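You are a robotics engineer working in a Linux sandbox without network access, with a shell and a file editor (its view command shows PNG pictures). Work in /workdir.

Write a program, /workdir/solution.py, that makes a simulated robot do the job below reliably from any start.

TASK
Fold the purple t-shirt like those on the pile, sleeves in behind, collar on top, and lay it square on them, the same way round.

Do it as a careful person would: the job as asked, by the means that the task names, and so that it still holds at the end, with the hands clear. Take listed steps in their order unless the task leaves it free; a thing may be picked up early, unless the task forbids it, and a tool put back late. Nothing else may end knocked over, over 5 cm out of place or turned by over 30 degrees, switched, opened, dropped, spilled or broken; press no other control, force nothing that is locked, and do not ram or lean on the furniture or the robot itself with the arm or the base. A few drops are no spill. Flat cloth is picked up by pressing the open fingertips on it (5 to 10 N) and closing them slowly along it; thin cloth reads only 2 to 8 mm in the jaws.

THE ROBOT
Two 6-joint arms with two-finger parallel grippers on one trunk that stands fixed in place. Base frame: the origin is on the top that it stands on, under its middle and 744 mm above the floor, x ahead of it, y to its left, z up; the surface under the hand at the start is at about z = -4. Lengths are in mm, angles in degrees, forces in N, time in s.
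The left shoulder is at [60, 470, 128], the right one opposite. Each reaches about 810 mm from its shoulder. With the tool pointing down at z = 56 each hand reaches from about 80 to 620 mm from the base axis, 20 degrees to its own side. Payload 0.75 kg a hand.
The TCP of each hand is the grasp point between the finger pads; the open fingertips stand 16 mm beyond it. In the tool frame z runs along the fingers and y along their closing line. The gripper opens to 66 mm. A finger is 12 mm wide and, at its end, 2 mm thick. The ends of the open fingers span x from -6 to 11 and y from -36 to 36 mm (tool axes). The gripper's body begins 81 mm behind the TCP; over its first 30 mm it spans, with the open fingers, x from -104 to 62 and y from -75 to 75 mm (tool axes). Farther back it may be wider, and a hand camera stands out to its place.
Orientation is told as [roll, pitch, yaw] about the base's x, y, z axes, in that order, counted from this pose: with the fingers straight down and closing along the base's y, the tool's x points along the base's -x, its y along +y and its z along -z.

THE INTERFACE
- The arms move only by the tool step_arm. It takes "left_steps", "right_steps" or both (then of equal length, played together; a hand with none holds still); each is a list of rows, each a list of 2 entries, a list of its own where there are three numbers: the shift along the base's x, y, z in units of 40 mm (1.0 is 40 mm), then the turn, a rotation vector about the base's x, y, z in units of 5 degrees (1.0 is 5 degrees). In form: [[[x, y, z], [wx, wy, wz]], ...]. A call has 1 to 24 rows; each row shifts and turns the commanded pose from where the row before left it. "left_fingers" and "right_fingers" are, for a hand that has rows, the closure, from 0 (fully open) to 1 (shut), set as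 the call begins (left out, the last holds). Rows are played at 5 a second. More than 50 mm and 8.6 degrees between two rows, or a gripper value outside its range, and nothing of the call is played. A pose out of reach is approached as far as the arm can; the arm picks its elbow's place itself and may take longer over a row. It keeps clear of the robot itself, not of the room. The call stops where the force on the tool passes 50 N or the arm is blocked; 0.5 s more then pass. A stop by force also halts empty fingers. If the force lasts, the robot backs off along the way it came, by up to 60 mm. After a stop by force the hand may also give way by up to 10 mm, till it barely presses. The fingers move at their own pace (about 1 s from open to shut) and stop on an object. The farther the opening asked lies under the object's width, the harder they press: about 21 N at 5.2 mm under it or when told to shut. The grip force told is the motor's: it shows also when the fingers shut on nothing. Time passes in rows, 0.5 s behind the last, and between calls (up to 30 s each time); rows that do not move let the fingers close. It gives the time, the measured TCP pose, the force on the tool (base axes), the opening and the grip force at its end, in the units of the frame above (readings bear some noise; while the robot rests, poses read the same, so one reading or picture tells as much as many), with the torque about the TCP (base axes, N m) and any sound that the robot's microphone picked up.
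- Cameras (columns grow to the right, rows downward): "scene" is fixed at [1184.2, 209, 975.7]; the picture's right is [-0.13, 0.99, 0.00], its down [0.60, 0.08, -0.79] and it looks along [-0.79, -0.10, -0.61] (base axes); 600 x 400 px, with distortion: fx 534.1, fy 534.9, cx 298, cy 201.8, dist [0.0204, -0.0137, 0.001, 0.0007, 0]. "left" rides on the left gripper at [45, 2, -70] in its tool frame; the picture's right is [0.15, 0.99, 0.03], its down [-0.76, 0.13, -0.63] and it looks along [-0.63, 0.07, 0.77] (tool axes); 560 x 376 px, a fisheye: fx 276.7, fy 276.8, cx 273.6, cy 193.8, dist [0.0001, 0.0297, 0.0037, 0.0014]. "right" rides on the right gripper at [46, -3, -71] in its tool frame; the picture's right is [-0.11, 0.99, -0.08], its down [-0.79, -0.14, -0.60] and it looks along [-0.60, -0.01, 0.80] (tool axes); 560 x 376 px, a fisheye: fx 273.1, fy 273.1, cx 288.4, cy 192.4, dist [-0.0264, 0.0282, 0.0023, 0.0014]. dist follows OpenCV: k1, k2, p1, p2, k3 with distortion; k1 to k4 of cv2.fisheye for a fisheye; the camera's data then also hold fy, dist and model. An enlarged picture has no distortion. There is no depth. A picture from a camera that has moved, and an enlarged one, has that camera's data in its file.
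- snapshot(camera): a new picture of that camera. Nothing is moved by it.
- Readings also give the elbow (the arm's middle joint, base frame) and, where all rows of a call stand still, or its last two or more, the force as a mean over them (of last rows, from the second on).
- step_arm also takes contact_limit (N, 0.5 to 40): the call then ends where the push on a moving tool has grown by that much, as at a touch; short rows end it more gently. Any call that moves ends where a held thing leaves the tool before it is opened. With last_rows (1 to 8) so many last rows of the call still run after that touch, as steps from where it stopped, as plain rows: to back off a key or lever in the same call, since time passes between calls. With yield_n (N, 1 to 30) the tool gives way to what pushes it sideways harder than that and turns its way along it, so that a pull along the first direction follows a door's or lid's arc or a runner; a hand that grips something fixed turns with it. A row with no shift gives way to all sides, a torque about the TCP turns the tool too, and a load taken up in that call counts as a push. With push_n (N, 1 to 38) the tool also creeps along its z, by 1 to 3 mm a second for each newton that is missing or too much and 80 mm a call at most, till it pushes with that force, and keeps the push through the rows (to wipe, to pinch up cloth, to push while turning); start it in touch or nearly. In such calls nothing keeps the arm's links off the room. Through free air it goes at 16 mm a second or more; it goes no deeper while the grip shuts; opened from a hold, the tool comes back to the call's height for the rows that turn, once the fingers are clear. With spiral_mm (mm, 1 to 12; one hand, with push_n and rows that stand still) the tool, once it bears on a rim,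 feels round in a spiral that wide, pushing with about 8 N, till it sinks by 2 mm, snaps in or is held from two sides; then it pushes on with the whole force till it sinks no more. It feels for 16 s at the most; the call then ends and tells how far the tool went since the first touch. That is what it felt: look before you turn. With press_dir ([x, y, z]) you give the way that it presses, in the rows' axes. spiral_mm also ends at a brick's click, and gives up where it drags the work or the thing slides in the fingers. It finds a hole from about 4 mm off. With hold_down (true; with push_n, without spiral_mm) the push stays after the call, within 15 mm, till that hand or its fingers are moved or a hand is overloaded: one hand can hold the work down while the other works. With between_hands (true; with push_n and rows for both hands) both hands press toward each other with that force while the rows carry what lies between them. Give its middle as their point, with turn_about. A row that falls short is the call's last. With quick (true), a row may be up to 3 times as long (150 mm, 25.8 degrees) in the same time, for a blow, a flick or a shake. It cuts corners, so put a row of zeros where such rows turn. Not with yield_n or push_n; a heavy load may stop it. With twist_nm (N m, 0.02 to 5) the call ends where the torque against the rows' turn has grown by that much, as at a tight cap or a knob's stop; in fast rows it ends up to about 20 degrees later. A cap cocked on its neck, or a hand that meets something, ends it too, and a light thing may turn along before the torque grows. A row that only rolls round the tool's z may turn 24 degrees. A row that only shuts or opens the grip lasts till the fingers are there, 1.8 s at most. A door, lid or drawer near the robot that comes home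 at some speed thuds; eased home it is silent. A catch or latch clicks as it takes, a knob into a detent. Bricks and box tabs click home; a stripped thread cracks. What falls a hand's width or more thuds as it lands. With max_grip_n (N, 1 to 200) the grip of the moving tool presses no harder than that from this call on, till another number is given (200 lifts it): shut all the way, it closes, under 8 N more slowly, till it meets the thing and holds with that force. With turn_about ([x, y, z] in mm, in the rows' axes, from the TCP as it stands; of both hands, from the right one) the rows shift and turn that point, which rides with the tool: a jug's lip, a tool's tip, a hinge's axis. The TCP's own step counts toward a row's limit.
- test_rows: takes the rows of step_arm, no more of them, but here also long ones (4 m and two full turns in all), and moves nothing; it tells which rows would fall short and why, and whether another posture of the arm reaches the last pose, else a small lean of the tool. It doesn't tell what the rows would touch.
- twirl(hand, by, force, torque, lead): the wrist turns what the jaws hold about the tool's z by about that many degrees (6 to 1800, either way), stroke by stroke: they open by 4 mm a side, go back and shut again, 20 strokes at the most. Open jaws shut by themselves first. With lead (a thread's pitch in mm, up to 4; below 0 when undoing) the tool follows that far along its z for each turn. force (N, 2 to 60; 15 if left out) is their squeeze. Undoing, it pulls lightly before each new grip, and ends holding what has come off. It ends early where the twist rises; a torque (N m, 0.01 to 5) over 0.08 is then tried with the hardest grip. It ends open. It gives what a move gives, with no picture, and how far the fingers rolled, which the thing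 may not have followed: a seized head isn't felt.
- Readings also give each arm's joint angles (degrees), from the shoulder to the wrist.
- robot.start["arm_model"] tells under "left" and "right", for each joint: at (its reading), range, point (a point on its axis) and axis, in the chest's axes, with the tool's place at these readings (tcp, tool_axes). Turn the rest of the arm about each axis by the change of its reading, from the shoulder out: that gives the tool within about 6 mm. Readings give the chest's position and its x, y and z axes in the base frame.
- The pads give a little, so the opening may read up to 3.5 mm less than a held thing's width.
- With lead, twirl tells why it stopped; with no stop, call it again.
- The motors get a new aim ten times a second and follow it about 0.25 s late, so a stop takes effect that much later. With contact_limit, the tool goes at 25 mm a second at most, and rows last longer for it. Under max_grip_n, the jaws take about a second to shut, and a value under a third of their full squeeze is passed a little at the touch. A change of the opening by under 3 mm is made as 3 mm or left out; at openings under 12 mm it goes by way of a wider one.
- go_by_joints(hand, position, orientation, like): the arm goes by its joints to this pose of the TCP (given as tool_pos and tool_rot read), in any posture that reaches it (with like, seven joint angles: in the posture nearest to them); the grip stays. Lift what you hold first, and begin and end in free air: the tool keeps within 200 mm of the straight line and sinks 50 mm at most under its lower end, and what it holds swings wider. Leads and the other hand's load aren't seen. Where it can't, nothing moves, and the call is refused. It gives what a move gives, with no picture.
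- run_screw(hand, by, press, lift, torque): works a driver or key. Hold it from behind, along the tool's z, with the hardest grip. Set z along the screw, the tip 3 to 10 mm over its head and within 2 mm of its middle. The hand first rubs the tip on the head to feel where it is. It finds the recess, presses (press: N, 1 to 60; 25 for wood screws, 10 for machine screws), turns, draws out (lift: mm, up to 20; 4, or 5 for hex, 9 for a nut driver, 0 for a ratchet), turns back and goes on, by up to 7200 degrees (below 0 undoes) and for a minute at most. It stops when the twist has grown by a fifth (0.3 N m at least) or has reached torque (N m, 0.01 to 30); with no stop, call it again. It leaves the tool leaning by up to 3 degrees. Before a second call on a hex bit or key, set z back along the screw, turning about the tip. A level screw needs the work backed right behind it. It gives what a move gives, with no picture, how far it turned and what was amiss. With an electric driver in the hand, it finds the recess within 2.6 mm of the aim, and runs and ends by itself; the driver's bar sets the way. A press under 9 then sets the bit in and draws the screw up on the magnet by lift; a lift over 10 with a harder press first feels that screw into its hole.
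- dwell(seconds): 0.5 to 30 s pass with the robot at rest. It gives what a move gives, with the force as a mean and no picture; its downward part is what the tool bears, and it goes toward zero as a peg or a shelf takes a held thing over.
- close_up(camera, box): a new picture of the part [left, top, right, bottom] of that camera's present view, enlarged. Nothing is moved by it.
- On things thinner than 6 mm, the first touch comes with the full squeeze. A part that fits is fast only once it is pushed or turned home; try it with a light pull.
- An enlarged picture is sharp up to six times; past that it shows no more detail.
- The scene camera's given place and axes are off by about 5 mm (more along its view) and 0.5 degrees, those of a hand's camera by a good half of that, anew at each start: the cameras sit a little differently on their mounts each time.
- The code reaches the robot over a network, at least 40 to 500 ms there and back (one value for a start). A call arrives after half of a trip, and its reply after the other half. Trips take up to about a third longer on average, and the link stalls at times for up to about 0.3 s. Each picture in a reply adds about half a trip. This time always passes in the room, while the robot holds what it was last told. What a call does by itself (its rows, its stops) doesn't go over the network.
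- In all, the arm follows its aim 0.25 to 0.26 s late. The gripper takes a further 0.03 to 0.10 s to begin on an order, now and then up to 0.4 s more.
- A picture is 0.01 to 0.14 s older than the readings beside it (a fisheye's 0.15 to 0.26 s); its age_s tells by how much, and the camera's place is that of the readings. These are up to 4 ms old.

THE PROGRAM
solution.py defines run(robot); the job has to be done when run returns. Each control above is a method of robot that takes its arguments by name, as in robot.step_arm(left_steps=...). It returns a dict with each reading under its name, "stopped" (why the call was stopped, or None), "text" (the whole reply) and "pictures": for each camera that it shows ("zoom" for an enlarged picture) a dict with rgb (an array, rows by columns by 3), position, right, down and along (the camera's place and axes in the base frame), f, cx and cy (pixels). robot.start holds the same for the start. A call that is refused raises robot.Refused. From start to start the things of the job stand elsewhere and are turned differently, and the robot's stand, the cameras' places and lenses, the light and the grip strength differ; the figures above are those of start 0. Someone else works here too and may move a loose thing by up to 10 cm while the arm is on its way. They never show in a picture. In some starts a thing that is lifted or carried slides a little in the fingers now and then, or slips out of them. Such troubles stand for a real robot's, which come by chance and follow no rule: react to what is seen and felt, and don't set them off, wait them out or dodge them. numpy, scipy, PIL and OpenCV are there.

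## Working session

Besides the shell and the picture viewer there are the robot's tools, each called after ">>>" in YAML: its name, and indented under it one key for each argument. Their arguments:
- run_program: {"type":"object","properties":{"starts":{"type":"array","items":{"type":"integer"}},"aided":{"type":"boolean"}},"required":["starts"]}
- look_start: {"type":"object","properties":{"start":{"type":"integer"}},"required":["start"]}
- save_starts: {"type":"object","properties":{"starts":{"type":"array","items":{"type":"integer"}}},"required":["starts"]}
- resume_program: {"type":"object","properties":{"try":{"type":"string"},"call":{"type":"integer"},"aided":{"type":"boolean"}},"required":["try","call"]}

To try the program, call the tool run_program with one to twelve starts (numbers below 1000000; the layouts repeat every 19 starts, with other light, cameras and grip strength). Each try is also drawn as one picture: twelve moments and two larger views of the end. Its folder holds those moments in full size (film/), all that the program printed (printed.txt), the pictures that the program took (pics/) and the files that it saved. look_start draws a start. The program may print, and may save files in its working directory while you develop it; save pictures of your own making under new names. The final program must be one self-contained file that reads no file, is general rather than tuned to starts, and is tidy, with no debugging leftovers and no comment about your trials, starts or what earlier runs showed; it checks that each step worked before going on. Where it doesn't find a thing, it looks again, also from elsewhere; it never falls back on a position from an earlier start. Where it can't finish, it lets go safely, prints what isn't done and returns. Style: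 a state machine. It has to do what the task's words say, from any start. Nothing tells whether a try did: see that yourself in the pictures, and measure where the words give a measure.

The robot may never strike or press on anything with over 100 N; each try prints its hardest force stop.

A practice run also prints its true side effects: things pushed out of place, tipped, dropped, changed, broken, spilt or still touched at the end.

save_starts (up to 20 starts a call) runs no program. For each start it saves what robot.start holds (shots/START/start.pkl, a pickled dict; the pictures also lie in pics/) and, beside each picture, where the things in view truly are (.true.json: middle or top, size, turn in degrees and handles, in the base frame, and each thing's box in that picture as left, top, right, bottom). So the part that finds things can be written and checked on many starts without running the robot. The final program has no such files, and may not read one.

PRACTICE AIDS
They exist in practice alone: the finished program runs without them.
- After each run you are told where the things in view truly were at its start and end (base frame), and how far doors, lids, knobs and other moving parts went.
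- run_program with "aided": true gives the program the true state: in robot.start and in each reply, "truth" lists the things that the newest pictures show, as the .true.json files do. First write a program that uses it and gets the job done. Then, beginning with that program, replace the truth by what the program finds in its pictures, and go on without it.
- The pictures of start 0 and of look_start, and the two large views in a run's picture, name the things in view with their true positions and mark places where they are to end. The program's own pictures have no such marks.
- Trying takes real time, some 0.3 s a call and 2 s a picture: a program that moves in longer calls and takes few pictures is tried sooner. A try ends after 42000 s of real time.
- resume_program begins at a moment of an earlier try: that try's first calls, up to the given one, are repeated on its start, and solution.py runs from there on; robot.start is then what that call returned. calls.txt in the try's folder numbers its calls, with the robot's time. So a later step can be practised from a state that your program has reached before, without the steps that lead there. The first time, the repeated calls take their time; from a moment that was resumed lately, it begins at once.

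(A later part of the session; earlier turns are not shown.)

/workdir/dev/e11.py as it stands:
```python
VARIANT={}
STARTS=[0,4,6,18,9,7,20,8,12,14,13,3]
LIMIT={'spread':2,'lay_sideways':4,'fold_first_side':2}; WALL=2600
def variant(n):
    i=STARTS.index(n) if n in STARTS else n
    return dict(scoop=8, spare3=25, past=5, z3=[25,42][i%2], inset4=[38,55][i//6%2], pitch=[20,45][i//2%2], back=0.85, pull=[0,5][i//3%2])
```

```bash
cd /workdir && ls && wc -l src/*.py dev/x1.py dev/e11.py dev/dbg.py && cat src/f_job.py
```

```text
dev
m.png
m1.png
m2.png
pics
runs
shots
solution.py
src
src_v1
src_v2
src_v3
start0
   82 src/a_geometry.py
  273 src/b_arms.py
  110 src/c_camera.py
  135 src/d_map.py
  127 src/d_shirt.py
  166 src/e_cloth.py
  299 src/f_job.py
   69 dev/x1.py
    6 dev/e11.py
   28 dev/dbg.py
 1295 total
# ----------------------------------------------------------------- the job

def nearest_on(mask, point):
    points = GRID[mask]
    if not len(points):
        raise Setback("no place to pinch the shirt")
    return points[norm(points - point).argmin()]


def last_inside(mask, start, way, inset):
    """The farthest point on a ray that lies this far inside the mask."""
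    ray = start + np.arange(0, 470)[:, None] * way
    inside = np.flatnonzero(value_at(depth_inside(mask), ray) > inset)
    if not len(inside):
        raise Setback("the shirt does not lie as expected")
    return ray[inside[-1]]


def arch(poses, starts, targets, parts, height, lean):
    """Stops that turn a flap over; parts run from -1 at the starts to 1 at the targets."""
    stops = []
    for part in parts:
        rise, share, stop = (1 - abs(part) ** 1.4) ** (1 / 1.4), (part + 1) / 2, {}
        for hand, pose in poses.items():
            way = targets[hand] - starts[hand]
            stop[hand] = np.r_[starts[hand] + share * way, TABLE_Z + height + rise * norm(way) / 2, pose[3],
                               share * lean + (1 - share) * unit(lean) * (pose[4:] @ unit(lean))]
        stops.append(stop)
    return stops


class Job:
    """The states of the job. Each one acts or looks, and names the state that follows."""

    def __init__(self, robot):
        self.hands = Worker(robot)

    # ---- seeing

    def prepare(self):
        views = self.hands.calibrate()
        self.edge = Overhead(views, TABLE_Z).front_edge()
        overhead = Overhead(self.hands.survey(), PILE_TOP - 7)
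        mask = overhead.pile(self.edge)
        pile = Oblong(mask)
        self.pile = self.hands.pile = max(pile, Oblong(mask, pile.frame.angle + 180),
                                          key=lambda oblong: collar_strength(overhead, oblong))
        self.size = self.pile.size + [13, 5]
        self.pile_hand, self.free_hand = HANDS if self.pile.frame.origin[1] > 0 else HANDS[::-1]
        return "inspect"

    def look(self, height=4.0):
        views = self.hands.survey()
        self.overhead = Overhead(views, TABLE_Z + height)
        self.mask = self.overhead.shirt()
        self.emblem = self.overhead.emblem(self.mask)
        self.face_up = self.overhead.print_area(self.mask) > 250
        mask = Overhead(views, PILE_TOP - 7).pile(self.edge)
        if area(mask) > 0.93 * self.pile.size.prod():
            self.pile = self.hands.pile = Oblong(mask, self.pile.frame.angle)

    def pinchable(self, inset):
        return ((depth_inside(self.mask) > inset) & (self.edge.to_local(GRID)[..., 0] < -22)
                & (clearance(at_height(GRID, 10.0)) > 25) & (self.pile.beyond(GRID) > 35))

    # ---- planning

    def site(self, length, depth, on_table):
        """Where to lay a cloth: a frame at the middle of its near edge, pointing away from the robot."""
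        plan = np.stack(np.meshgrid(np.linspace(0, depth, 9), np.linspace(-0.5, 0.5, 11) * length), -1)
        side = SIDE[self.pile_hand]
        best = np.inf, None
        for x, y, angle in itertools.product(range(75, 220, 10), range(-180, 181, 10), range(-15, 16, 5)):
            frame = Frame([x, y], angle)
            points = frame.to_table(plan)
            cost = (10 * max(0, 38 - self.pile.beyond(points).min())
                    + 10 * max(0, 78 - norm(points).min())
                    + 3 * max(0, -clearance(at_height(points[[0, -1], 0], 10.0)).min())
                    + 2 * max(0, self.edge.to_local(frame.to_table([on_table, 100 * side]))[0])
                    + 0.3 * abs(y + 80 * side) + 0.3 * abs(x - 135) + 4 * abs(angle))
            if cost < best[0]:
                best = cost, frame
        return best[1]

    def pair_poses(self, spots, angle, closings=None, slack=0.02):
        """Poses for two pinches whose line is to be turned to this angle, and their cost."""
        line = bearing(spots["left"] - spots["right"])
        turn = wrap(angle - line)
        poses, cost = self.hands.choose({hand: self.hands.pinch_options(
            hand, spots[hand], closings[hand] if closings else line + 90, turn, slack) for hand in HANDS})
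        return poses, cost + 0.2 * abs(turn) + 4 * max(0, abs(turn) - 120)

    def lay_out(self, poses, site, drop, widest):
        """Pinch, lift and stretch the shirt, and draw it onto the table toward the robot."""
        hands, angle = self.hands, site.angle + 90
        hands.pinch(poses)
        station = np.array([320, site.origin[1] / 2])
        width = hands.stretch(station, drop + 45, angle, hands.lift_pair(station, drop + 45, angle), widest)
        far = min(self.edge.origin[0] + 110, 585) - site.origin[0] - 200 * abs(site.along[1])
        path = [(far, drop), (0.88 * far, 0.82 * drop), (0.36 * far, 0.42 * drop), (25, 22), (0, TABLE_Z + 4)]
        hands.go([hands.pair(site.to_table([ahead, 0]) * [1, 1 - 0.3 * z / drop], z, angle, width)
                  for ahead, z in path], pace=[45, 35, 35, 30, 20])
        hands.let_go(HANDS)

    # ---- opening the shirt out

    def inspect(self):
        self.look()
        if area(self.mask) < 0.5 * FLAT_AREA:
            return "spread"
        self.shirt = shirt = Shirt(self.mask, self.emblem, self.edge)
        if shirt.score < 550:
            return "spread"
        self.far = np.sign(shirt.frame.across[0])
        length = norm(shirt.place([410, 89 * self.far]) - shirt.place([0, 89 * self.far]))
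        toward = shirt.frame.along[1] * SIDE[self.pile_hand]
        if self.emblem is not None and shirt.score > 850 and length > 350 and toward > 0.8:
            return "fold_first_side"
        return "lay_sideways"

    def spread(self):
        rim, middle = outline(self.mask), GRID[self.mask].mean(0)
        apart = norm(rim[:, None] - rim)
        ends = sorted(rim[list(np.unravel_index(apart.argmax(), apart.shape))], key=lambda end: -end[1])
        pinchable = self.pinchable(9 if apart.max() > 240 else 22)
        spots = {hand: nearest_on(pinchable, end + 18 * unit(middle - end)) for hand, end in zip(HANDS, ends)}
        site = self.site(400, 440, 400)
        poses, _ = self.pair_poses(spots, site.angle + 90,
                                   {hand: bearing(middle - spots[hand]) + 90 for hand in HANDS})
        self.lay_out(poses, site, 440, 480)
        return "inspect"

    def lay_sideways(self):
        shirt, site, pinchable = self.shirt, self.site(410, 380, 340), self.pinchable(11)
        plans = []
        for side in (1, -1):
            places = np.array([[13, 138 * side], [378, 138 * side]])
            wanted = shirt.place(places)
            found = np.array([nearest_on(pinchable, point) for point in wanted])
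            poses, cost = self.pair_poses({self.free_hand: found[0], self.pile_hand: found[1]}, site.angle + 90)
            turned_over = side == SIDE[self.free_hand]
            sideways = shirt.frame.along[1] * SIDE[self.pile_hand] > 0.8
            cost += (2 * norm(found - wanted).sum() + 150 * (1 - shirt.shows(places[0], 70))
                     + 100 * (1 - shirt.shows(places[1], 70))
                     + 100 * (turned_over == (self.face_up and not sideways)))
            plans.append((cost, poses))
        self.lay_out(min(plans, key=lambda plan: plan[0])[1], site, 365, 420)
        return "inspect"

    # ---- folding

    def fold_first_side(self):
        site, pinchable = self.site(425, 340, 305), self.pinchable(13)
        half = self.size[1] / 2 + 8
        corner, inward = self.shirt.place([[12, 150 * self.far], [12, 60 * self.far]])
        hem = corner + (152 - half) * unit(inward - corner)
        chest = self.emblem + self.far * half * left_of(unit(self.shirt.place([305, half * self.far]) - hem))
        top = last_inside(self.mask, hem, unit(chest - hem), 13)
        ends = sorted((nearest_on(pinchable, point) for point in (hem, top)), key=lambda end: -end[1])
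        poses, _ = self.pair_poses(dict(zip(HANDS, ends)), site.angle + 90, slack=0.1)
        self.lay_out(poses, site, 335, 410)
        return "check_first_side"

    def check_first_side(self):
        self.look()
        pattern = resample(np.maximum(PATTERN * [1, self.far], [0, -self.size[1] / 2]) * [1, self.far], 4.0)
        self.shirt = Shirt(self.mask, None, self.edge, -90 * self.far + np.arange(-30, 31, 10), pattern)
        return "fold_second_side" if self.shirt.score > 900 and not self.face_up else "inspect"

    def fold_second_side(self):
        hands, shirt, pinchable = self.hands, self.shirt, self.pinchable(11)
        folded = shirt.place([[along, -self.far * self.size[1] / 2] for along in range(30, 390, 20)])
        folded = shirt.rim[cKDTree(shirt.rim).query(folded)[1]]
        line = Frame(folded.mean(0), bearing(folded[9:].mean(0) - folded[:9].mean(0)))
        inward = -self.far * line.across
        spots, targets = {}, {}
        for hand, place, spare in zip(HANDS[::int(self.far)], ([16, 140], [305, 208]), (25, 45)):
            spots[hand] = nearest_on(pinchable, shirt.place(np.multiply(place, [1, self.far])))
            along, across = line.to_local(spots[hand])
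            targets[hand] = line.to_table([along, self.far * (2 * self.size[1] + spare) - across])

        def later(poses):
            return arch(poses, spots, targets, (-0.7, -0.3, 0.1, 0.5, 0.8, 1.0), 12, -40 * inward)

        _, poses = hands.plan_pinch(spots, dict.fromkeys(HANDS, line.angle + 90), later)
        hands.pinch(poses, 36)
        hands.land(hands.route(later(poses))[0], 25, 15)
        hands.check_hold(HANDS)
        hands.let_go(HANDS)
        return "check_strip"

    def check_strip(self):
        self.look(8.0)
        self.strip = Oblong(self.mask, 90 * SIDE[self.pile_hand])
        return "halve"

    def sides(self, frame, along, inset):
        """Places inside the left and the right edge of the folded shirt."""
        return np.array([last_inside(self.mask, frame.to_table([along, 0]), way, 0) - inset * way
                         for way in (frame.across, -frame.across)])

    def plan_side_pinch(self, spots, frame, later):
        closings = {hand: bearing(frame.across * (way @ frame.across)) for hand, way in inward_of(spots).items()}
        return self.hands.plan_pinch(spots, closings, later, VARIANT["scoop"])

    def halve(self):
        hands, strip = self.hands, self.strip.frame
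        hem = np.array([-self.strip.size[0] / 2, 0])
        corners = np.array([last_inside(self.mask, side, strip.along, 0) - 13 * strip.along
                            for side in self.sides(strip, self.strip.size[0] / 2 - 55, 17)])
        held = strip.to_local(corners)[:, 0].mean()
        flap = (held - hem[0] - VARIANT["spare3"] + VARIANT["past"]) / 2
        pile_edge = strip.to_local(self.pile.rim)[:, 0].min()
        slide = max(min(pile_edge - 235, strip.to_local([0, 0])[0] - 50) - hem[0], 0)
        height = flap + 20

        def drawn(poses):
            return [{hand: np.r_[pose[:2] + part * (slide - 0.55 * height) * strip.along, TABLE_Z + z, pose[3], 0, 0]
                     for hand, pose in poses.items()} for part, z in ((0.2, 0.5 * height), (1, height))]

        def folded(poses, hem_end):
            targets = {hand: hem_end - VARIANT["past"] * strip.along + pose[:2] - corners.mean(0)
                       for hand, pose in poses.items()}
            starts = {hand: target + 2 * flap * strip.along for hand, target in targets.items()}
            return arch(poses, starts, targets, (-0.1, 0.2, 0.5, 0.8, 1.0), VARIANT["z3"], 40 * strip.along)

        _, poses = min((self.plan_side_pinch(
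            dict(zip(order, corners)), strip,
            lambda poses: drawn(poses) + folded(poses, strip.to_table(hem + [slide, 0])))
            for order in (HANDS, HANDS[::-1])), key=lambda plan: plan[0])
        end = strip.to_local(GRID)[..., 0] < hem[0] + 70
        before = slide_of(hands.scene(), self.mask, end, np.zeros(2))
        hands.pinch(poses, 34, 6)
        hands.go(drawn(poses), pace=25, rest=1)
        hands.check_hold(HANDS)
        self.hem_end = (self.sides(strip, hem[0] + 30, 0).mean(0) - 30 * strip.along - before
                        + slide_of(hands.scene(), self.mask, end, before + slide * strip.along))
        hands.land(hands.route(folded(poses, self.hem_end))[0], 25, 15)
        hands.check_hold(HANDS)
        hands.let_go(HANDS)
        return "check_packet"

    def check_packet(self):
        self.look(14.0)
        self.packet = Oblong(self.mask, self.strip.frame.angle + 180)
        self.peek(np.r_[self.packet.frame.origin, 20])
        return "stack"

    def stack(self):
        hands, pile, packet = self.hands, self.pile.frame, self.packet.frame
        half = self.packet.size[0] / 2
        along = np.clip(packet.to_local(self.hem_end)[0] - 18, half - 85, half - VARIANT["inset4"])
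        sides = self.sides(packet, along, 25)
        middle, drop = sides.mean(0), along + half
        turn = wrap(pile.angle - packet.angle)
        last = Frame(pile.to_table([4 + along, packet.to_local(middle)[1]]), pile.angle)
        high, pitch = PILE_TOP + drop + 20, VARIANT["pitch"]
        lifted, above = middle - 0.45 * drop * packet.along, last.to_table([-VARIANT["back"] * drop, 0])
        between = (lifted + above) / 2
        between[0] = max(between[0], 210)
        path = [(middle - 10 * packet.along, 70, 0, pitch / 2), (lifted, high, 0, pitch),
                ((lifted + between) / 2, high, 0.25, pitch), (between, high, 0.5, pitch),
                ((between + above) / 2, high, 0.75, pitch), (above, high, 1, pitch),
                (last.to_table([-0.7 * drop, 0]), PILE_TOP + 0.85 * drop, 1, pitch),
                (last.to_table([-0.4 * drop, 0]), PILE_TOP + 0.6 * drop, 1, 30),
                (last.to_table([-20, 0]), PILE_TOP + 50, 1, 30), (last.origin, PILE_TOP + 14, 1, 20)]

        def later(poses):
            stops = []
            for place, z, part, lean in path:
                frame = Frame(place, packet.angle + part * turn)
                stop = {}
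                for hand, pose in poses.items():
                    aside = (pose[:2] - middle) @ packet.across
                    stop[hand] = np.r_[frame.to_table([0, aside + VARIANT["pull"] * np.sign(aside)]), z, pose[3] + part * turn,
                                       lean * frame.along - 25 * np.sign(aside) * frame.across]
                stops.append(hands.within_reach(stop))
            return stops

        order = HANDS if pile.along[0] > 0 else HANDS[::-1]
        _, poses = self.plan_side_pinch(dict(zip(order, sides)), packet, later)
        hands.pinch(poses, 40, 14)
        route, _ = hands.route(later(poses))
        hands.move(route[:6], pace=30, rest=1)
        hands.check_hold(HANDS)
        self.peek()
        hands.land(route[6:], 20, 15)
        self.peek()
        hands.let_go(HANDS)
        self.hands.stand_by()
        self.peek(np.r_[pile.origin, 50])
        return "check_stack"

    def check_stack(self):
        self.look(PILE_TOP - TABLE_Z + 12)
        self.packet = Oblong(self.mask, self.pile.frame.angle)
        return "done"
```

```bash
cd /workdir && cat src/a_geometry.py src/b_arms.py
```

```text
import itertools

import cv2
import numpy as np
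from scipy import ndimage
from scipy.optimize import minimize
from scipy.spatial import cKDTree
from scipy.spatial.transform import Rotation

HANDS = ("left", "right")
SIDE = {"left": 1.0, "right": -1.0}
UP = np.array([0.0, 0.0, 1.0])
TABLE_Z, PILE_TOP = -4.0, 37.0


class Setback(Exception):
    """A step did not work out; the state machine lets go and looks again."""


class GiveUp(Exception):
    """The job cannot be finished."""


# ---------------------------------------------------------------- geometry

def norm(v):
    return np.linalg.norm(v, axis=-1)


def unit(v):
    v = np.asarray(v, float)
    return v / np.maximum(norm(v), 1e-9)[..., None]


def heading(angle):
    a = np.radians(angle)
    return np.stack([np.cos(a), np.sin(a)], -1)


def bearing(v):
    v = np.asarray(v, float)
    return np.degrees(np.arctan2(v[..., 1], v[..., 0]))


def wrap(angle, period=360.0):
    return (angle + period / 2) % period - period / 2


def left_of(v):
    v = np.asarray(v, float)
    return np.stack([-v[..., 1], v[..., 0]], -1)


def at_height(xy, z):
    xy = np.asarray(xy, float)[..., :2]
    return np.concatenate([xy, np.broadcast_to(z, xy.shape[:-1])[..., None]], -1)


def rotation(vector):
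    return Rotation.from_rotvec(vector, degrees=True).as_matrix()


def turn_between(first, second):
    return Rotation.from_matrix(second @ np.swapaxes(first, -1, -2)).as_rotvec(degrees=True)


class Frame:
    """A place and a direction on the table. For a shirt, the first axis runs toward the collar."""

    def __init__(self, origin, angle):
        self.origin = np.array(origin[:2], float)
        self.angle = float(wrap(angle))
        self.along = heading(angle)
        self.across = left_of(self.along)

    def to_table(self, points):
        return self.origin + np.asarray(points, float) @ np.array([self.along, self.across])

    def to_local(self, points):
        return (np.asarray(points, float) - self.origin) @ np.array([self.along, self.across]).T


# -------------------------------------------------------------------- arms
# A pose is [x, y, z, yaw, lean x, lean y]: the point between the fingertips, the hand's turn
# about the vertical, and the way and the angle by which the fingers lean from straight down.

UPPER_ARM, FOREARM, HAND, FINGERTIP = 306.0, 300.0, 200.0, np.array([2.5, 0.0, 16.0])
FULL_OPENING, FARTHEST = 66.0, 790.0
FINGERS_DOWN = np.diag([-1.0, 1.0, -1.0])
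POLE_FOOT_RADIUS = 54.0
PLATE = np.array([[-155.0, 365.0, -20.0], [165.0, 575.0, 0.0]])
# Upright cylinders that the hands keep out of: x, |y|, radius, top. The pole, then an arm's foot.
POSTS = np.array([[0, 0, 68, 100], [0, 0, 38, 1000], [60, 470, 120, 100], [60, 470, 80, 160]], float)
# Balls that cover a hand: x, y, z in the tool frame, and radius.
HAND_BALLS = np.array([
    [2, 20, 4, 14], [2, -20, 4, 14], [2, 30, -40, 24], [2, -30, -40, 24], [0, 48, -102, 32],
    [0, -48, -102, 32], [45, 0, -80, 22], [-72, 0, -108, 38], [-10, 0, -150, 45],
    [0, 0, -200, 45]], float)
LEANS = np.vstack([[0.0, 0.0]] + [size * heading(np.arange(0, 360, 360 / count)) for size, count in
                                  ((8, 8), (16, 12), (24, 16), (32, 18), (40, 20), (48, 24),
                                   (56, 24), (64, 24), (74, 24), (86, 24))])


def tool_of(pose):
    """TCP and tool axes for one pose or many."""
    pose = np.asarray(pose, float)
    axes = (rotation(at_height(-left_of(pose[..., 4:6]), 0.0))
            @ rotation(pose[..., 3:4] * UP) @ FINGERS_DOWN)
    return pose[..., :3] - axes @ FINGERTIP, axes


def clearance(points):
    """Distance from the pole, the arms' feet and their plates, less the margin that they need."""
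    points = np.stack([points[..., 0], abs(points[..., 1]), points[..., 2]], -1)
    beside = norm(points[..., None, :2] - POSTS[:, :2]) - POSTS[:, 2]
    above = points[..., 2:] - POSTS[:, 3]
    posts = np.hypot(np.maximum(beside + 30, 0), np.maximum(above + 30, 0)).min(-1) - 30
    return np.minimum(posts, norm(points - np.clip(points, *PLATE)) - 29)


class Arm:
    """One arm's geometry, and the model of how its true pose differs from its readings."""

    # Spreads of six joint offsets, two sags, and the camera's turn and shift on its bracket.
    ERROR_SPREAD = np.array([0.7, 0.7, 1.0, 3.0, 2.0, 3.0, 0.4, 0.4] + [0.3] * 3 + [2.0] * 3)

    def __init__(self, name, start):
        self.name = name
        self.shoulder = np.add(start["arm_model"][name]["point"][1], start["chest position"])
        self.errors = np.zeros(len(self.ERROR_SPREAD))
        self.pose = np.zeros(6)
        self.take_over(start)

    def read_tool(self, reading):
        turned = Rotation.from_euler("xyz", reading[self.name + "_tool_rot"], degrees=True)
        return np.array(reading[self.name + "_tool_pos"], float), turned.as_matrix() @ FINGERS_DOWN

    def true_pose(self, reading):
        tcp, axes = self.corrected(*self.read_tool(reading), 1.0)
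        lean = unit(axes[:2, 2]) * np.degrees(np.arccos(np.clip(-axes[2, 2], -1, 1)))
        yaw = bearing((rotation(at_height(left_of(lean), 0.0)) @ axes)[:2, 1]) - 90
        outward = bearing(tcp - HAND * axes[:, 2] - self.shoulder)
        return np.r_[tcp + axes @ FINGERTIP, outward + wrap(yaw - outward), lean]

    def take_over(self, reading):
        """Go on from where the arm is read to be."""
        self.commanded = self.read_tool(reading)
        self.pose = self.true_pose(reading)

    def elbow_and_wrist(self, tcp, axes):
        wrist = tcp - HAND * axes[..., 2]
        span = wrist - self.shoulder
        length = norm(span)
        cosine = (length ** 2 + UPPER_ARM ** 2 - FOREARM ** 2) / (2 * length * UPPER_ARM)
        rise = np.arcsin(span[..., 2] / length) + np.arccos(np.clip(cosine, -1, 1))
        upper = at_height(unit(span[..., :2]) * np.cos(rise)[..., None], np.sin(rise))
        return self.shoulder + UPPER_ARM * upper, wrist

    def error_basis(self, tcp, axes, point):
        """Turn (degrees) and shift (mm) at a point of the hand for a unit of each error."""
        elbow, wrist = self.elbow_and_wrist(tcp, axes)
        hinge = unit(np.cross(UP, wrist - self.shoulder))
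        forearm = unit(wrist - elbow)
        load = (wrist + tcp) / 2
        joints = [(UP, self.shoulder), (hinge, self.shoulder), (hinge, elbow), (forearm, wrist),
                  (unit(np.cross(forearm, axes[:, 2])), wrist), (axes[:, 2], wrist),
                  (hinge * norm((load - self.shoulder)[:2]) / 500, self.shoulder),
                  (hinge * norm((load - elbow)[:2]) / 300, elbow)]
        turns = [axis for axis, _ in joints] + list(axes.T) + [np.zeros(3)] * 3
        shifts = [np.radians(np.cross(axis, point - pivot)) for axis, pivot in joints]
        return np.array(turns).T, np.array(shifts + [np.zeros(3)] * 3 + list(axes.T)).T

    def corrected(self, tcp, axes, sign):
        """From a reading to the true tool (sign 1), or from the true tool to a command (-1)."""
        turns, shifts = self.error_basis(tcp, axes, tcp)
        errors = sign * self.errors[:8]
        return tcp + shifts[:, :8] @ errors, rotation(turns[:, :8] @ errors) @ axes

    def balls(self, poses):
        """Middles and radii of balls that cover the hand and the forearm."""
        tcp, axes = tool_of(poses)
        elbow, wrist = self.elbow_and_wrist(tcp, axes)
        hand = tcp[:, None] + np.einsum("nij,bj->nbi", axes, HAND_BALLS[:, :3])
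        forearm = wrist[:, None] + np.linspace(0.17, 1, 6)[:, None] * (elbow - wrist)[:, None]
        return np.concatenate([hand, forearm], 1), np.r_[HAND_BALLS[:, 3], [38.0] * 6]

    def strain(self, poses):
        """How far poses pass the joints' limits or come too near the pole, the feet or the table."""
        tcp, axes = tool_of(poses)
        elbow, wrist = self.elbow_and_wrist(tcp, axes)
        span, forearm, fingers = wrist - self.shoulder, unit(wrist - elbow), axes[..., 2]
        bend = np.degrees(np.arccos(np.clip((forearm * fingers).sum(-1), -1, 1)))
        hinge = unit(np.cross(forearm, fingers))
        twist = np.degrees(np.arccos(np.clip((hinge * unit(np.cross(UP, span))).sum(-1), -1, 1)))
        roll = np.degrees(np.arctan2(-(hinge * axes[..., 0]).sum(-1), (hinge * axes[..., 1]).sum(-1)))
        rough = poses[:, 3] - bearing(span)
        roll = rough + wrap(roll - rough)
        middles, radii = self.balls(poses)
        excess = [norm(span) - 588, 175 - norm(span), 35 - norm(span[:, :2]), bend - 120, 14 - bend,
                  twist - 95, abs(roll) - 166, (radii - clearance(middles))[:, :14].max(-1),
                  (radii + 12 - middles[..., 2])[:, 4:].max(-1)]
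        return np.maximum(excess, 0).sum(0)


class Hands:
    """Plans and plays the motions of both arms, in true coordinates."""

    def __init__(self, robot):
        self.robot = robot
        self.reading = robot.start
        self.arms = {hand: Arm(hand, robot.start) for hand in HANDS}
        self.pile = None

    def pose(self, hand):
        return self.arms[hand].pose.copy()

    def tip(self, hand):
        return self.arms[hand].true_pose(self.reading)[:3]

    def force(self, hand):
        return np.array(self.reading[hand + "_wrist_force"], float)

    def gap(self, hand):
        return self.reading[hand + "_finger_gap"]

    def strain(self, hand, poses):
        """The arm's strain, and how far the hand would reach into the pile."""
        strain = self.arms[hand].strain(poses)
        if self.pile:
            middles, radii = self.arms[hand].balls(poses)
            apart = np.hypot((self.pile.beyond(middles[..., :2]) - 20).clip(0),
                             (middles[..., 2] - PILE_TOP).clip(0))
            strain += (radii + 4 - apart)[:, 4:].max(-1).clip(0)
        return strain

    def crowding(self, left_poses, right_poses):
        """By how much each left pose comes too near each right one."""
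        left, radii = self.arms["left"].balls(left_poses)
        right, _ = self.arms["right"].balls(right_poses)
        apart = norm(left[:, None, :, None] - right[None, :, None]) - radii[:, None] - radii
        return np.maximum(18 - apart.min((2, 3)), 0)

    def choose(self, options, last=None):
        """The cheapest poses that go together, from {hand: (poses, costs)}; and their cost.

        With the poses that come before them, the middle of the way from there counts too.
        """
        def on_the_way(hand, poses):
            return [poses, (poses + last[hand]) / 2] if last else [poses]

        short = {}
        for hand in HANDS:
            poses, costs = options.get(hand, (self.pose(hand)[None], np.zeros(1)))
            if hand in options:
                costs = costs + 30 * sum(self.strain(hand, each) for each in on_the_way(hand, poses))
            order = np.argsort(costs)[:130]
            short[hand] = poses[order], costs[order]
        for count in (1, 30, 130):
            (left, left_cost), (right, right_cost) = ((p[:count], c[:count]) for p, c in short.values())
            crowding = sum(map(self.crowding, on_the_way("left", left), on_the_way("right", right)))
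            if not crowding.min():
                break
        crossing = (left[:, 5:] - right[:, 5]).clip(0)
        total = left_cost[:, None] + right_cost + 30 * crowding + 0.5 * crossing
        i, j = np.unravel_index(total.argmin(), total.shape)
        chosen = {"left": left[i], "right": right[j]}
        return {hand: chosen[hand] for hand in options}, total[i, j]

    def trouble(self, poses):
        """Zero if the arms can take these poses together."""
        both = [poses.get(hand, self.pose(hand))[None] for hand in HANDS]
        return self.crowding(*both)[0, 0] + sum(
            self.strain(hand, pose[None])[0] for hand, pose in poses.items())

    def within_reach(self, stop):
        """The stop, shifted as a whole toward an arm for which it is too far."""
        for hand in list(stop):
            span = stop[hand][:3] - self.arms[hand].shoulder
            back = unit(span[:2]) * max(0, norm(span) - FARTHEST)
            stop = {each: pose - np.r_[back, 0, 0, 0, 0] for each, pose in stop.items()}
        return stop

    def route(self, stops, start=None):
        """Poses for stops given as {hand: pose}, leaning otherwise only where needed; and their cost."""
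        last = {hand: self.pose(hand) for hand in HANDS}
        last.update(start or {})
        route, total = [], 0.0
        for stop in stops:
            options = {}
            for hand, place in stop.items():
                leans = np.vstack([LEANS, last[hand][4:], place[4:]])
                poses = np.hstack([np.tile(place[:4], (len(leans), 1)), leans])
                options[hand] = poses, norm(leans - place[4:]) + 0.7 * norm(leans - last[hand][4:])
            poses, cost = self.choose(options, last)
            route.append(poses)
            last.update(poses)
            total += cost
        return route, total / len(stops)

    def move(self, route, pace=45.0, opening=None, rest=0, **options):
        """Go through poses at `pace` mm a row (one value, or one a leg), then stand for `rest` rows."""
        paces = np.broadcast_to(pace, len(route))
        quick = bool(paces.max() > 48)
        rows = {hand: [] for hand in route[0]}
        for poses, stride in zip(route, paces):
            self.add_rows(rows, poses, stride, 18.0 if quick else 7.5)
        for hand in rows:
            rows[hand] += [[[0.0] * 3] * 2] * rest
            if opening is not None:
                options[hand + "_fingers"] = 1 - opening / FULL_OPENING
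        if quick:
            options["quick"] = True
        for first in range(0, len(next(iter(rows.values()))), 24):
            steps = {hand + "_steps": rows[hand][first:first + 24] for hand in rows}
            self.reading = self.robot.step_arm(**steps, **options)
            stopped = self.reading["stopped"]
            short = [hand for hand in rows if stopped or hand + " hand out of reach" in self.reading["text"]]
            for hand in short:
                self.arms[hand].take_over(self.reading)
            if short:
                raise Setback(stopped or "a pose was out of reach")

    def add_rows(self, rows, poses, stride, swing):
        count = 1
        for hand, pose in poses.items():
            tcp, _ = self.arms[hand].corrected(*tool_of(pose), -1.0)
            count = max(count, norm(tcp - self.arms[hand].commanded[0]) / stride,
                        norm((pose - self.pose(hand))[3:]) / swing)
        for hand, pose in poses.items():
            arm = self.arms[hand]
            for between in np.linspace(arm.pose, pose, int(np.ceil(count)) + 1)[1:]:
                tcp, axes = arm.corrected(*tool_of(between), -1.0)
                rows[hand].append([((tcp - arm.commanded[0]) / 40).tolist(),
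                                   (turn_between(arm.commanded[1], axes) / 5).tolist()])
                arm.commanded = tcp, axes
            arm.pose = np.array(pose, float)

    def go(self, stops, **options):
        self.move(self.route(stops)[0], **options)

    def land(self, route, pace, last_pace):
        """Follow a route, making up on its last leg for how far the soft joints trail sideways."""
        self.move(route[:-1], pace=pace)
        lags = {hand: (self.pose(hand)[:2] - self.tip(hand)[:2]).clip(-15, 15) for hand in route[-1]}
        self.move([{hand: pose + np.r_[lags[hand], 0, 0, 0, 0] for hand, pose in route[-1].items()}],
                  pace=last_pace)

    def shift(self, shifts, **options):
        self.move([{hand: self.pose(hand) + np.r_[by, 0, 0, 0] for hand, by in shifts.items()}],
                  **options)

    def set_fingers(self, hands, opening, **options):
        self.shift({hand: np.zeros(3) for hand in hands}, opening=opening, **options)
```

```bash
cd /workdir && cat src/c_camera.py src/d_map.py
```

```text
# ----------------------------------------------------------------- cameras

def sample(image, pixels):
    """The image's values at these pixels; NaN outside it."""
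    shape = pixels.shape[:-1]
    pixels = pixels.astype(np.float32).reshape(shape[0], -1, 2)
    values = cv2.remap(image, pixels, None, cv2.INTER_LINEAR, borderValue=(np.nan,) * 4)
    return values.reshape(shape + image.shape[2:])


class View:
    """A fixed camera's picture, with its colours as fractions of the table's white."""

    def __init__(self, picture):
        self.picture = picture
        self.position = np.array(picture["position"], float)
        self.axes = np.array([picture[key] for key in ("right", "down", "along")], float).T
        image = cv2.GaussianBlur(np.asarray(picture["rgb"], np.float32), (0, 0), 0.7)
        table = at_height(np.stack(np.mgrid[-100:380:12, -650:650:12], -1), 0.0)
        seen = sample(image, self.project(table)).reshape(-1, 3)
        seen = seen[np.isfinite(seen[:, 0])]
        grey = seen.min(1)
        self.colours = image / np.median(seen[grey >= 0.8 * np.percentile(grey, 92)], 0)

    def camera(self, nudge=0.0):
        return self.position, self.axes

    def radius(self, angle):
        """How far from the picture's middle, in focal lengths, a ray at this angle lands."""
        k1, k2, _, _, k3 = self.picture["dist"]
        return np.tan(angle) * np.polyval([k3, k2, k1, 1.0], np.tan(angle) ** 2)

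    def project(self, points, nudge=0.0):
        position, axes = self.camera(nudge)
        local = (points - position) @ axes
        off_axis = np.maximum(norm(local[..., :2]), 1e-9)
        scale = self.radius(np.arctan2(off_axis, local[..., 2])) / off_axis
        lens = self.picture
        return local[..., :2] * scale[..., None] * [lens["f"], lens["fy"]] + [lens["cx"], lens["cy"]]


class HandView(View):
    """A picture from the fisheye camera on a hand."""

    def __init__(self, picture, arm, reading):
        self.arm = arm
        self.basis = np.vstack(arm.error_basis(*arm.read_tool(reading), np.array(picture["position"])))
        super().__init__(picture)

    def camera(self, nudge=0.0):
        change = self.basis @ self.arm.errors + nudge
        return self.position + change[3:], rotation(change[:3]) @ self.axes

    def radius(self, angle):
        return angle * np.polyval([*self.picture["dist"][::-1], 1.0], angle ** 2)


def own_edges():
    """Points and outward normals along the rims of the robot's foot plates and of its pole."""
    edges = [np.r_[POLE_FOOT_RADIUS * way, way] for way in heading(np.arange(0, 360, 8))]
    (back, inner, _), (front, outer, _) = PLATE
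    for side in SIDE.values():
        edges += [(x, side * y, 0, side * way) for x in np.arange(back + 10, front - 5, 10)
                  for y, way in ((inner, -1), (outer, 1))]
        edges += [(front, side * y, 1, 0) for y in np.arange(inner + 10, outer - 5, 8)]
    edges = np.array(edges, float)
    return at_height(edges[:, :2], 0.0), at_height(edges[:, 2:], 0.0)


def match_edges(view, brightness, reach):
    """Rim points that show within `reach` pixels, their normals in the picture and their offsets."""
    points, normals = own_edges()
    pixels = view.project(points)
    across = left_of(unit(view.project(points + np.cross(normals, UP)) - pixels))
    across *= np.sign(((view.project(points + normals) - pixels) * across).sum(1))[:, None]
    offsets = np.arange(-reach - 2, reach + 2.1, 0.5)
    profile = sample(brightness, pixels[:, None] + offsets[:, None] * across[:, None])
    rise = (profile[:, 8:] - profile[:, :-8] + profile[:, 6:-2] - profile[:, 2:-6]) / 2
    rise = np.nan_to_num(np.where(profile[:, 8:] > 0.5, rise, 0))
    offsets = offsets[4:-4]
    best = (rise * (1 - 0.3 * (offsets / reach) ** 2)).argmax(1)
    facing = (unit((view.camera()[0] - points)[:, :2]) * normals[:, :2]).sum(1) > 0.1
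    found = ((rise.max(1) > 0.2) & (abs(offsets[best]) < reach)
             & (facing | (norm(points) > 2 * POLE_FOOT_RADIUS)))
    return points[found], across[found], offsets[best][found]


def calibrate(arm, views):
    """Fit the arm's errors so that the robot's own plates and pole show where they are."""
    images = [view.colours.min(2) for view in views]
    fingers = ndimage.binary_dilation(np.max(images, 0) < 0.55, iterations=3)
    images = [np.where(fingers, np.float32("nan"), image) for image in images]
    for reach in (26, 22, 18, 14, 10, 8, 6, 4, 3, 3):
        slopes, misses = [], []
        for view, image in zip(views, images):
            points, across, offsets = match_edges(view, image, reach)
            pixels = view.project(points)
            moves = [((view.project(points, nudge) - pixels) * across).sum(1) for nudge in 0.1 * np.eye(6)]
            slopes.append(np.transpose(moves) / 0.1 @ view.basis)
            misses.append(offsets)
        slopes, misses = np.vstack(slopes), np.concatenate(misses)
        step = np.zeros_like(arm.errors)
        for _ in range(4):
            weights = 0.25 / (1 + (4 * (misses - slopes @ step) / reach) ** 2) * (3 / reach) ** 2
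            step = np.linalg.solve((slopes.T * weights) @ slopes + np.diag(Arm.ERROR_SPREAD ** -2),
                                   slopes.T @ (weights * misses) - arm.errors / Arm.ERROR_SPREAD ** 2)
        arm.errors = arm.errors + step
    return int((abs(misses - slopes @ step) < 1).sum())


# ---------------------------------------------------- the table from above

CELL = 2.0
GRID = np.stack(np.mgrid[-160:680:CELL, -600:600:CELL], -1)


def cells(points):
    return ((np.asarray(points, float) - GRID[0, 0]) / CELL)[..., ::-1]


def value_at(image, points):
    return ndimage.map_coordinates(image, np.moveaxis(cells(points)[..., ::-1], -1, 0),
                                   order=1, mode="nearest")


def disc(radius):
    return cv2.getStructuringElement(cv2.MORPH_ELLIPSE, (2 * int(radius / CELL) + 1,) * 2)


def morph(mask, operation, radius):
    return cv2.morphologyEx(mask.astype(np.uint8), operation, disc(radius)) > 0


def largest(mask):
    labels, count = ndimage.label(mask)
    return labels == 1 + np.bincount(labels.ravel())[1:].argmax() if count else mask


def area(mask):
    return mask.sum() * CELL ** 2


def depth_inside(mask):
    """Distance from the mask's rim: positive inside, negative outside."""
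    inside, outside = (cv2.distanceTransform(m.astype(np.uint8), cv2.DIST_L2, 5) for m in (mask, ~mask))
    return np.where(mask, inside - 0.5, 0.5 - outside) * CELL


def outline(mask):
    """The mask's rim as evenly spaced points, anticlockwise."""
    contours, _ = cv2.findContours(mask.astype(np.uint8), cv2.RETR_EXTERNAL, cv2.CHAIN_APPROX_NONE)
    rim = max(contours, key=len)[:, 0, ::-1] * CELL + GRID[0, 0]
    return resample(ndimage.gaussian_filter1d(rim, 1.5, axis=0, mode="wrap"), 4.0)


def resample(polygon, spacing):
    closed = np.vstack([polygon, polygon[:1]])
    way = np.r_[0, np.cumsum(norm(np.diff(closed, axis=0)))]
    return np.stack([np.interp(np.arange(0, way[-1], spacing), way, c) for c in closed.T], -1)


def is_purple(colours):
    red, green, blue = np.moveaxis(colours, -1, 0)
    return ((red + blue) / 2 - green > 0.02 + 0.13 * green) & (np.minimum(red, blue) > 1.06 * green)


def is_coloured(colours):
    return colours.max(-1) > 1.3 * colours.min(-1) + 0.04


def purple_patches(colours):
    purple = morph(morph(is_purple(colours), cv2.MORPH_OPEN, 4), cv2.MORPH_CLOSE, 4)
    return ndimage.binary_fill_holes(purple)


def slide_of(view, mask, part, expected):
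    """By how much a part of the shirt's mask has to be shifted to lie where this view shows it."""
    colours = np.nan_to_num(sample(view.colours, view.project(at_height(GRID, TABLE_Z + 6))))
    evidence = np.where(is_purple(colours), 1.0, -1.0 * (colours.min(-1) > 0.55))
    depth = depth_inside(mask)
    band = part & (abs(depth) < 20)
    offsets = np.stack(np.mgrid[-56:57:CELL, -56:57:CELL], -1).reshape(-1, 2)
    agreement = value_at(evidence, GRID[band][::7] + expected + offsets[:, None]) * np.sign(depth[band][::7])
    return expected + offsets[(agreement.mean(1) - (norm(offsets) / 180) ** 2).argmax()]


class Overhead:
    """Pictures laid together on a level plane: each place from the nearest camera that sees it."""

    def __init__(self, views, height):
        points = at_height(GRID, height)
        self.colours = np.zeros(points.shape, np.float32)
        self.seen = np.zeros(points.shape[:2], bool)
        self.bare = np.zeros(points.shape[:2], bool)
        nearest = np.full(points.shape[:2], np.inf)
        for view in views:
            colours = np.nan_to_num(sample(view.colours, view.project(points)))
            plain = ~is_coloured(colours) & ~is_purple(colours)
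            dark = morph(plain & (colours.max(-1) < 0.5), cv2.MORPH_OPEN, 8)
            free = ~morph(dark, cv2.MORPH_DILATE, 10)
            distance = np.where(free, norm(GRID - view.camera()[0][:2]), 1e6)
            better = distance < nearest - 20
            self.colours[better], nearest[better] = colours[better], distance[better]
            self.seen |= free
            self.bare |= free & ~morph(purple_patches(colours), cv2.MORPH_DILATE, 10)

    def shirt(self):
        return ndimage.binary_fill_holes(largest(purple_patches(self.colours) & ~self.bare))

    def print_area(self, shirt):
        return area(morph(shirt & ~is_purple(self.colours) & (self.colours.max(-1) > 0.6), cv2.MORPH_OPEN, 4))

    def emblem(self, shirt):
        """The yellow middle of the print on the shirt's front, or None if it does not show."""
        red, green, blue = np.moveaxis(self.colours, -1, 0)
        yellow = (green > 1.2 * blue + 0.03) & (green > 0.72 * red) & (red > 0.45)
        yellow = largest(yellow & morph(shirt, cv2.MORPH_CLOSE, 40))
        return GRID[yellow].mean(0) if area(yellow) > 60 else None

    def pile(self, edge):
        """The uppermost garment that is not purple."""
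        on_table = (edge.to_local(GRID)[..., 0] < 5) & (GRID[..., 0] > -90) & self.seen
        garments = largest(morph(is_coloured(self.colours) & ~is_purple(self.colours) & on_table,
                                 cv2.MORPH_OPEN, 8))
        if not garments.any():
            return garments
        tints = self.colours - self.colours.mean(-1, keepdims=True)
        tint = np.median(tints[garments], 0)
        alike = (tints @ tint > 0.45 * tint @ tint) & (unit(tints) @ unit(tint) > 0.8)
        return ndimage.binary_fill_holes(largest(morph(alike & on_table, cv2.MORPH_OPEN, 6)))

    def front_edge(self):
        """A frame on the table's far edge, pointing off the table."""
        grey = np.where(self.seen, self.colours.min(-1), np.nan).astype(np.float32)
        ahead = np.arange(320.0, 640.0, CELL)
        local = np.stack(np.meshgrid(ahead, np.arange(-400.0, 400.0, 10.0), indexing="ij"), -1)
        best, edge = 0.06, Frame([ahead[-1], 0], 0)
        for angle in np.arange(-15, 15.1, 0.5):
            profile = sample(grey, cells(Frame([0, 0], angle).to_table(local)))
            drop = np.nan_to_num(profile[:-4] - profile[4:]).clip(0, 0.3).mean(1)
            if drop.max() > best:
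                best, edge = drop.max(), Frame(heading(angle) * ahead[drop.argmax() + 2], angle)
        return edge
```

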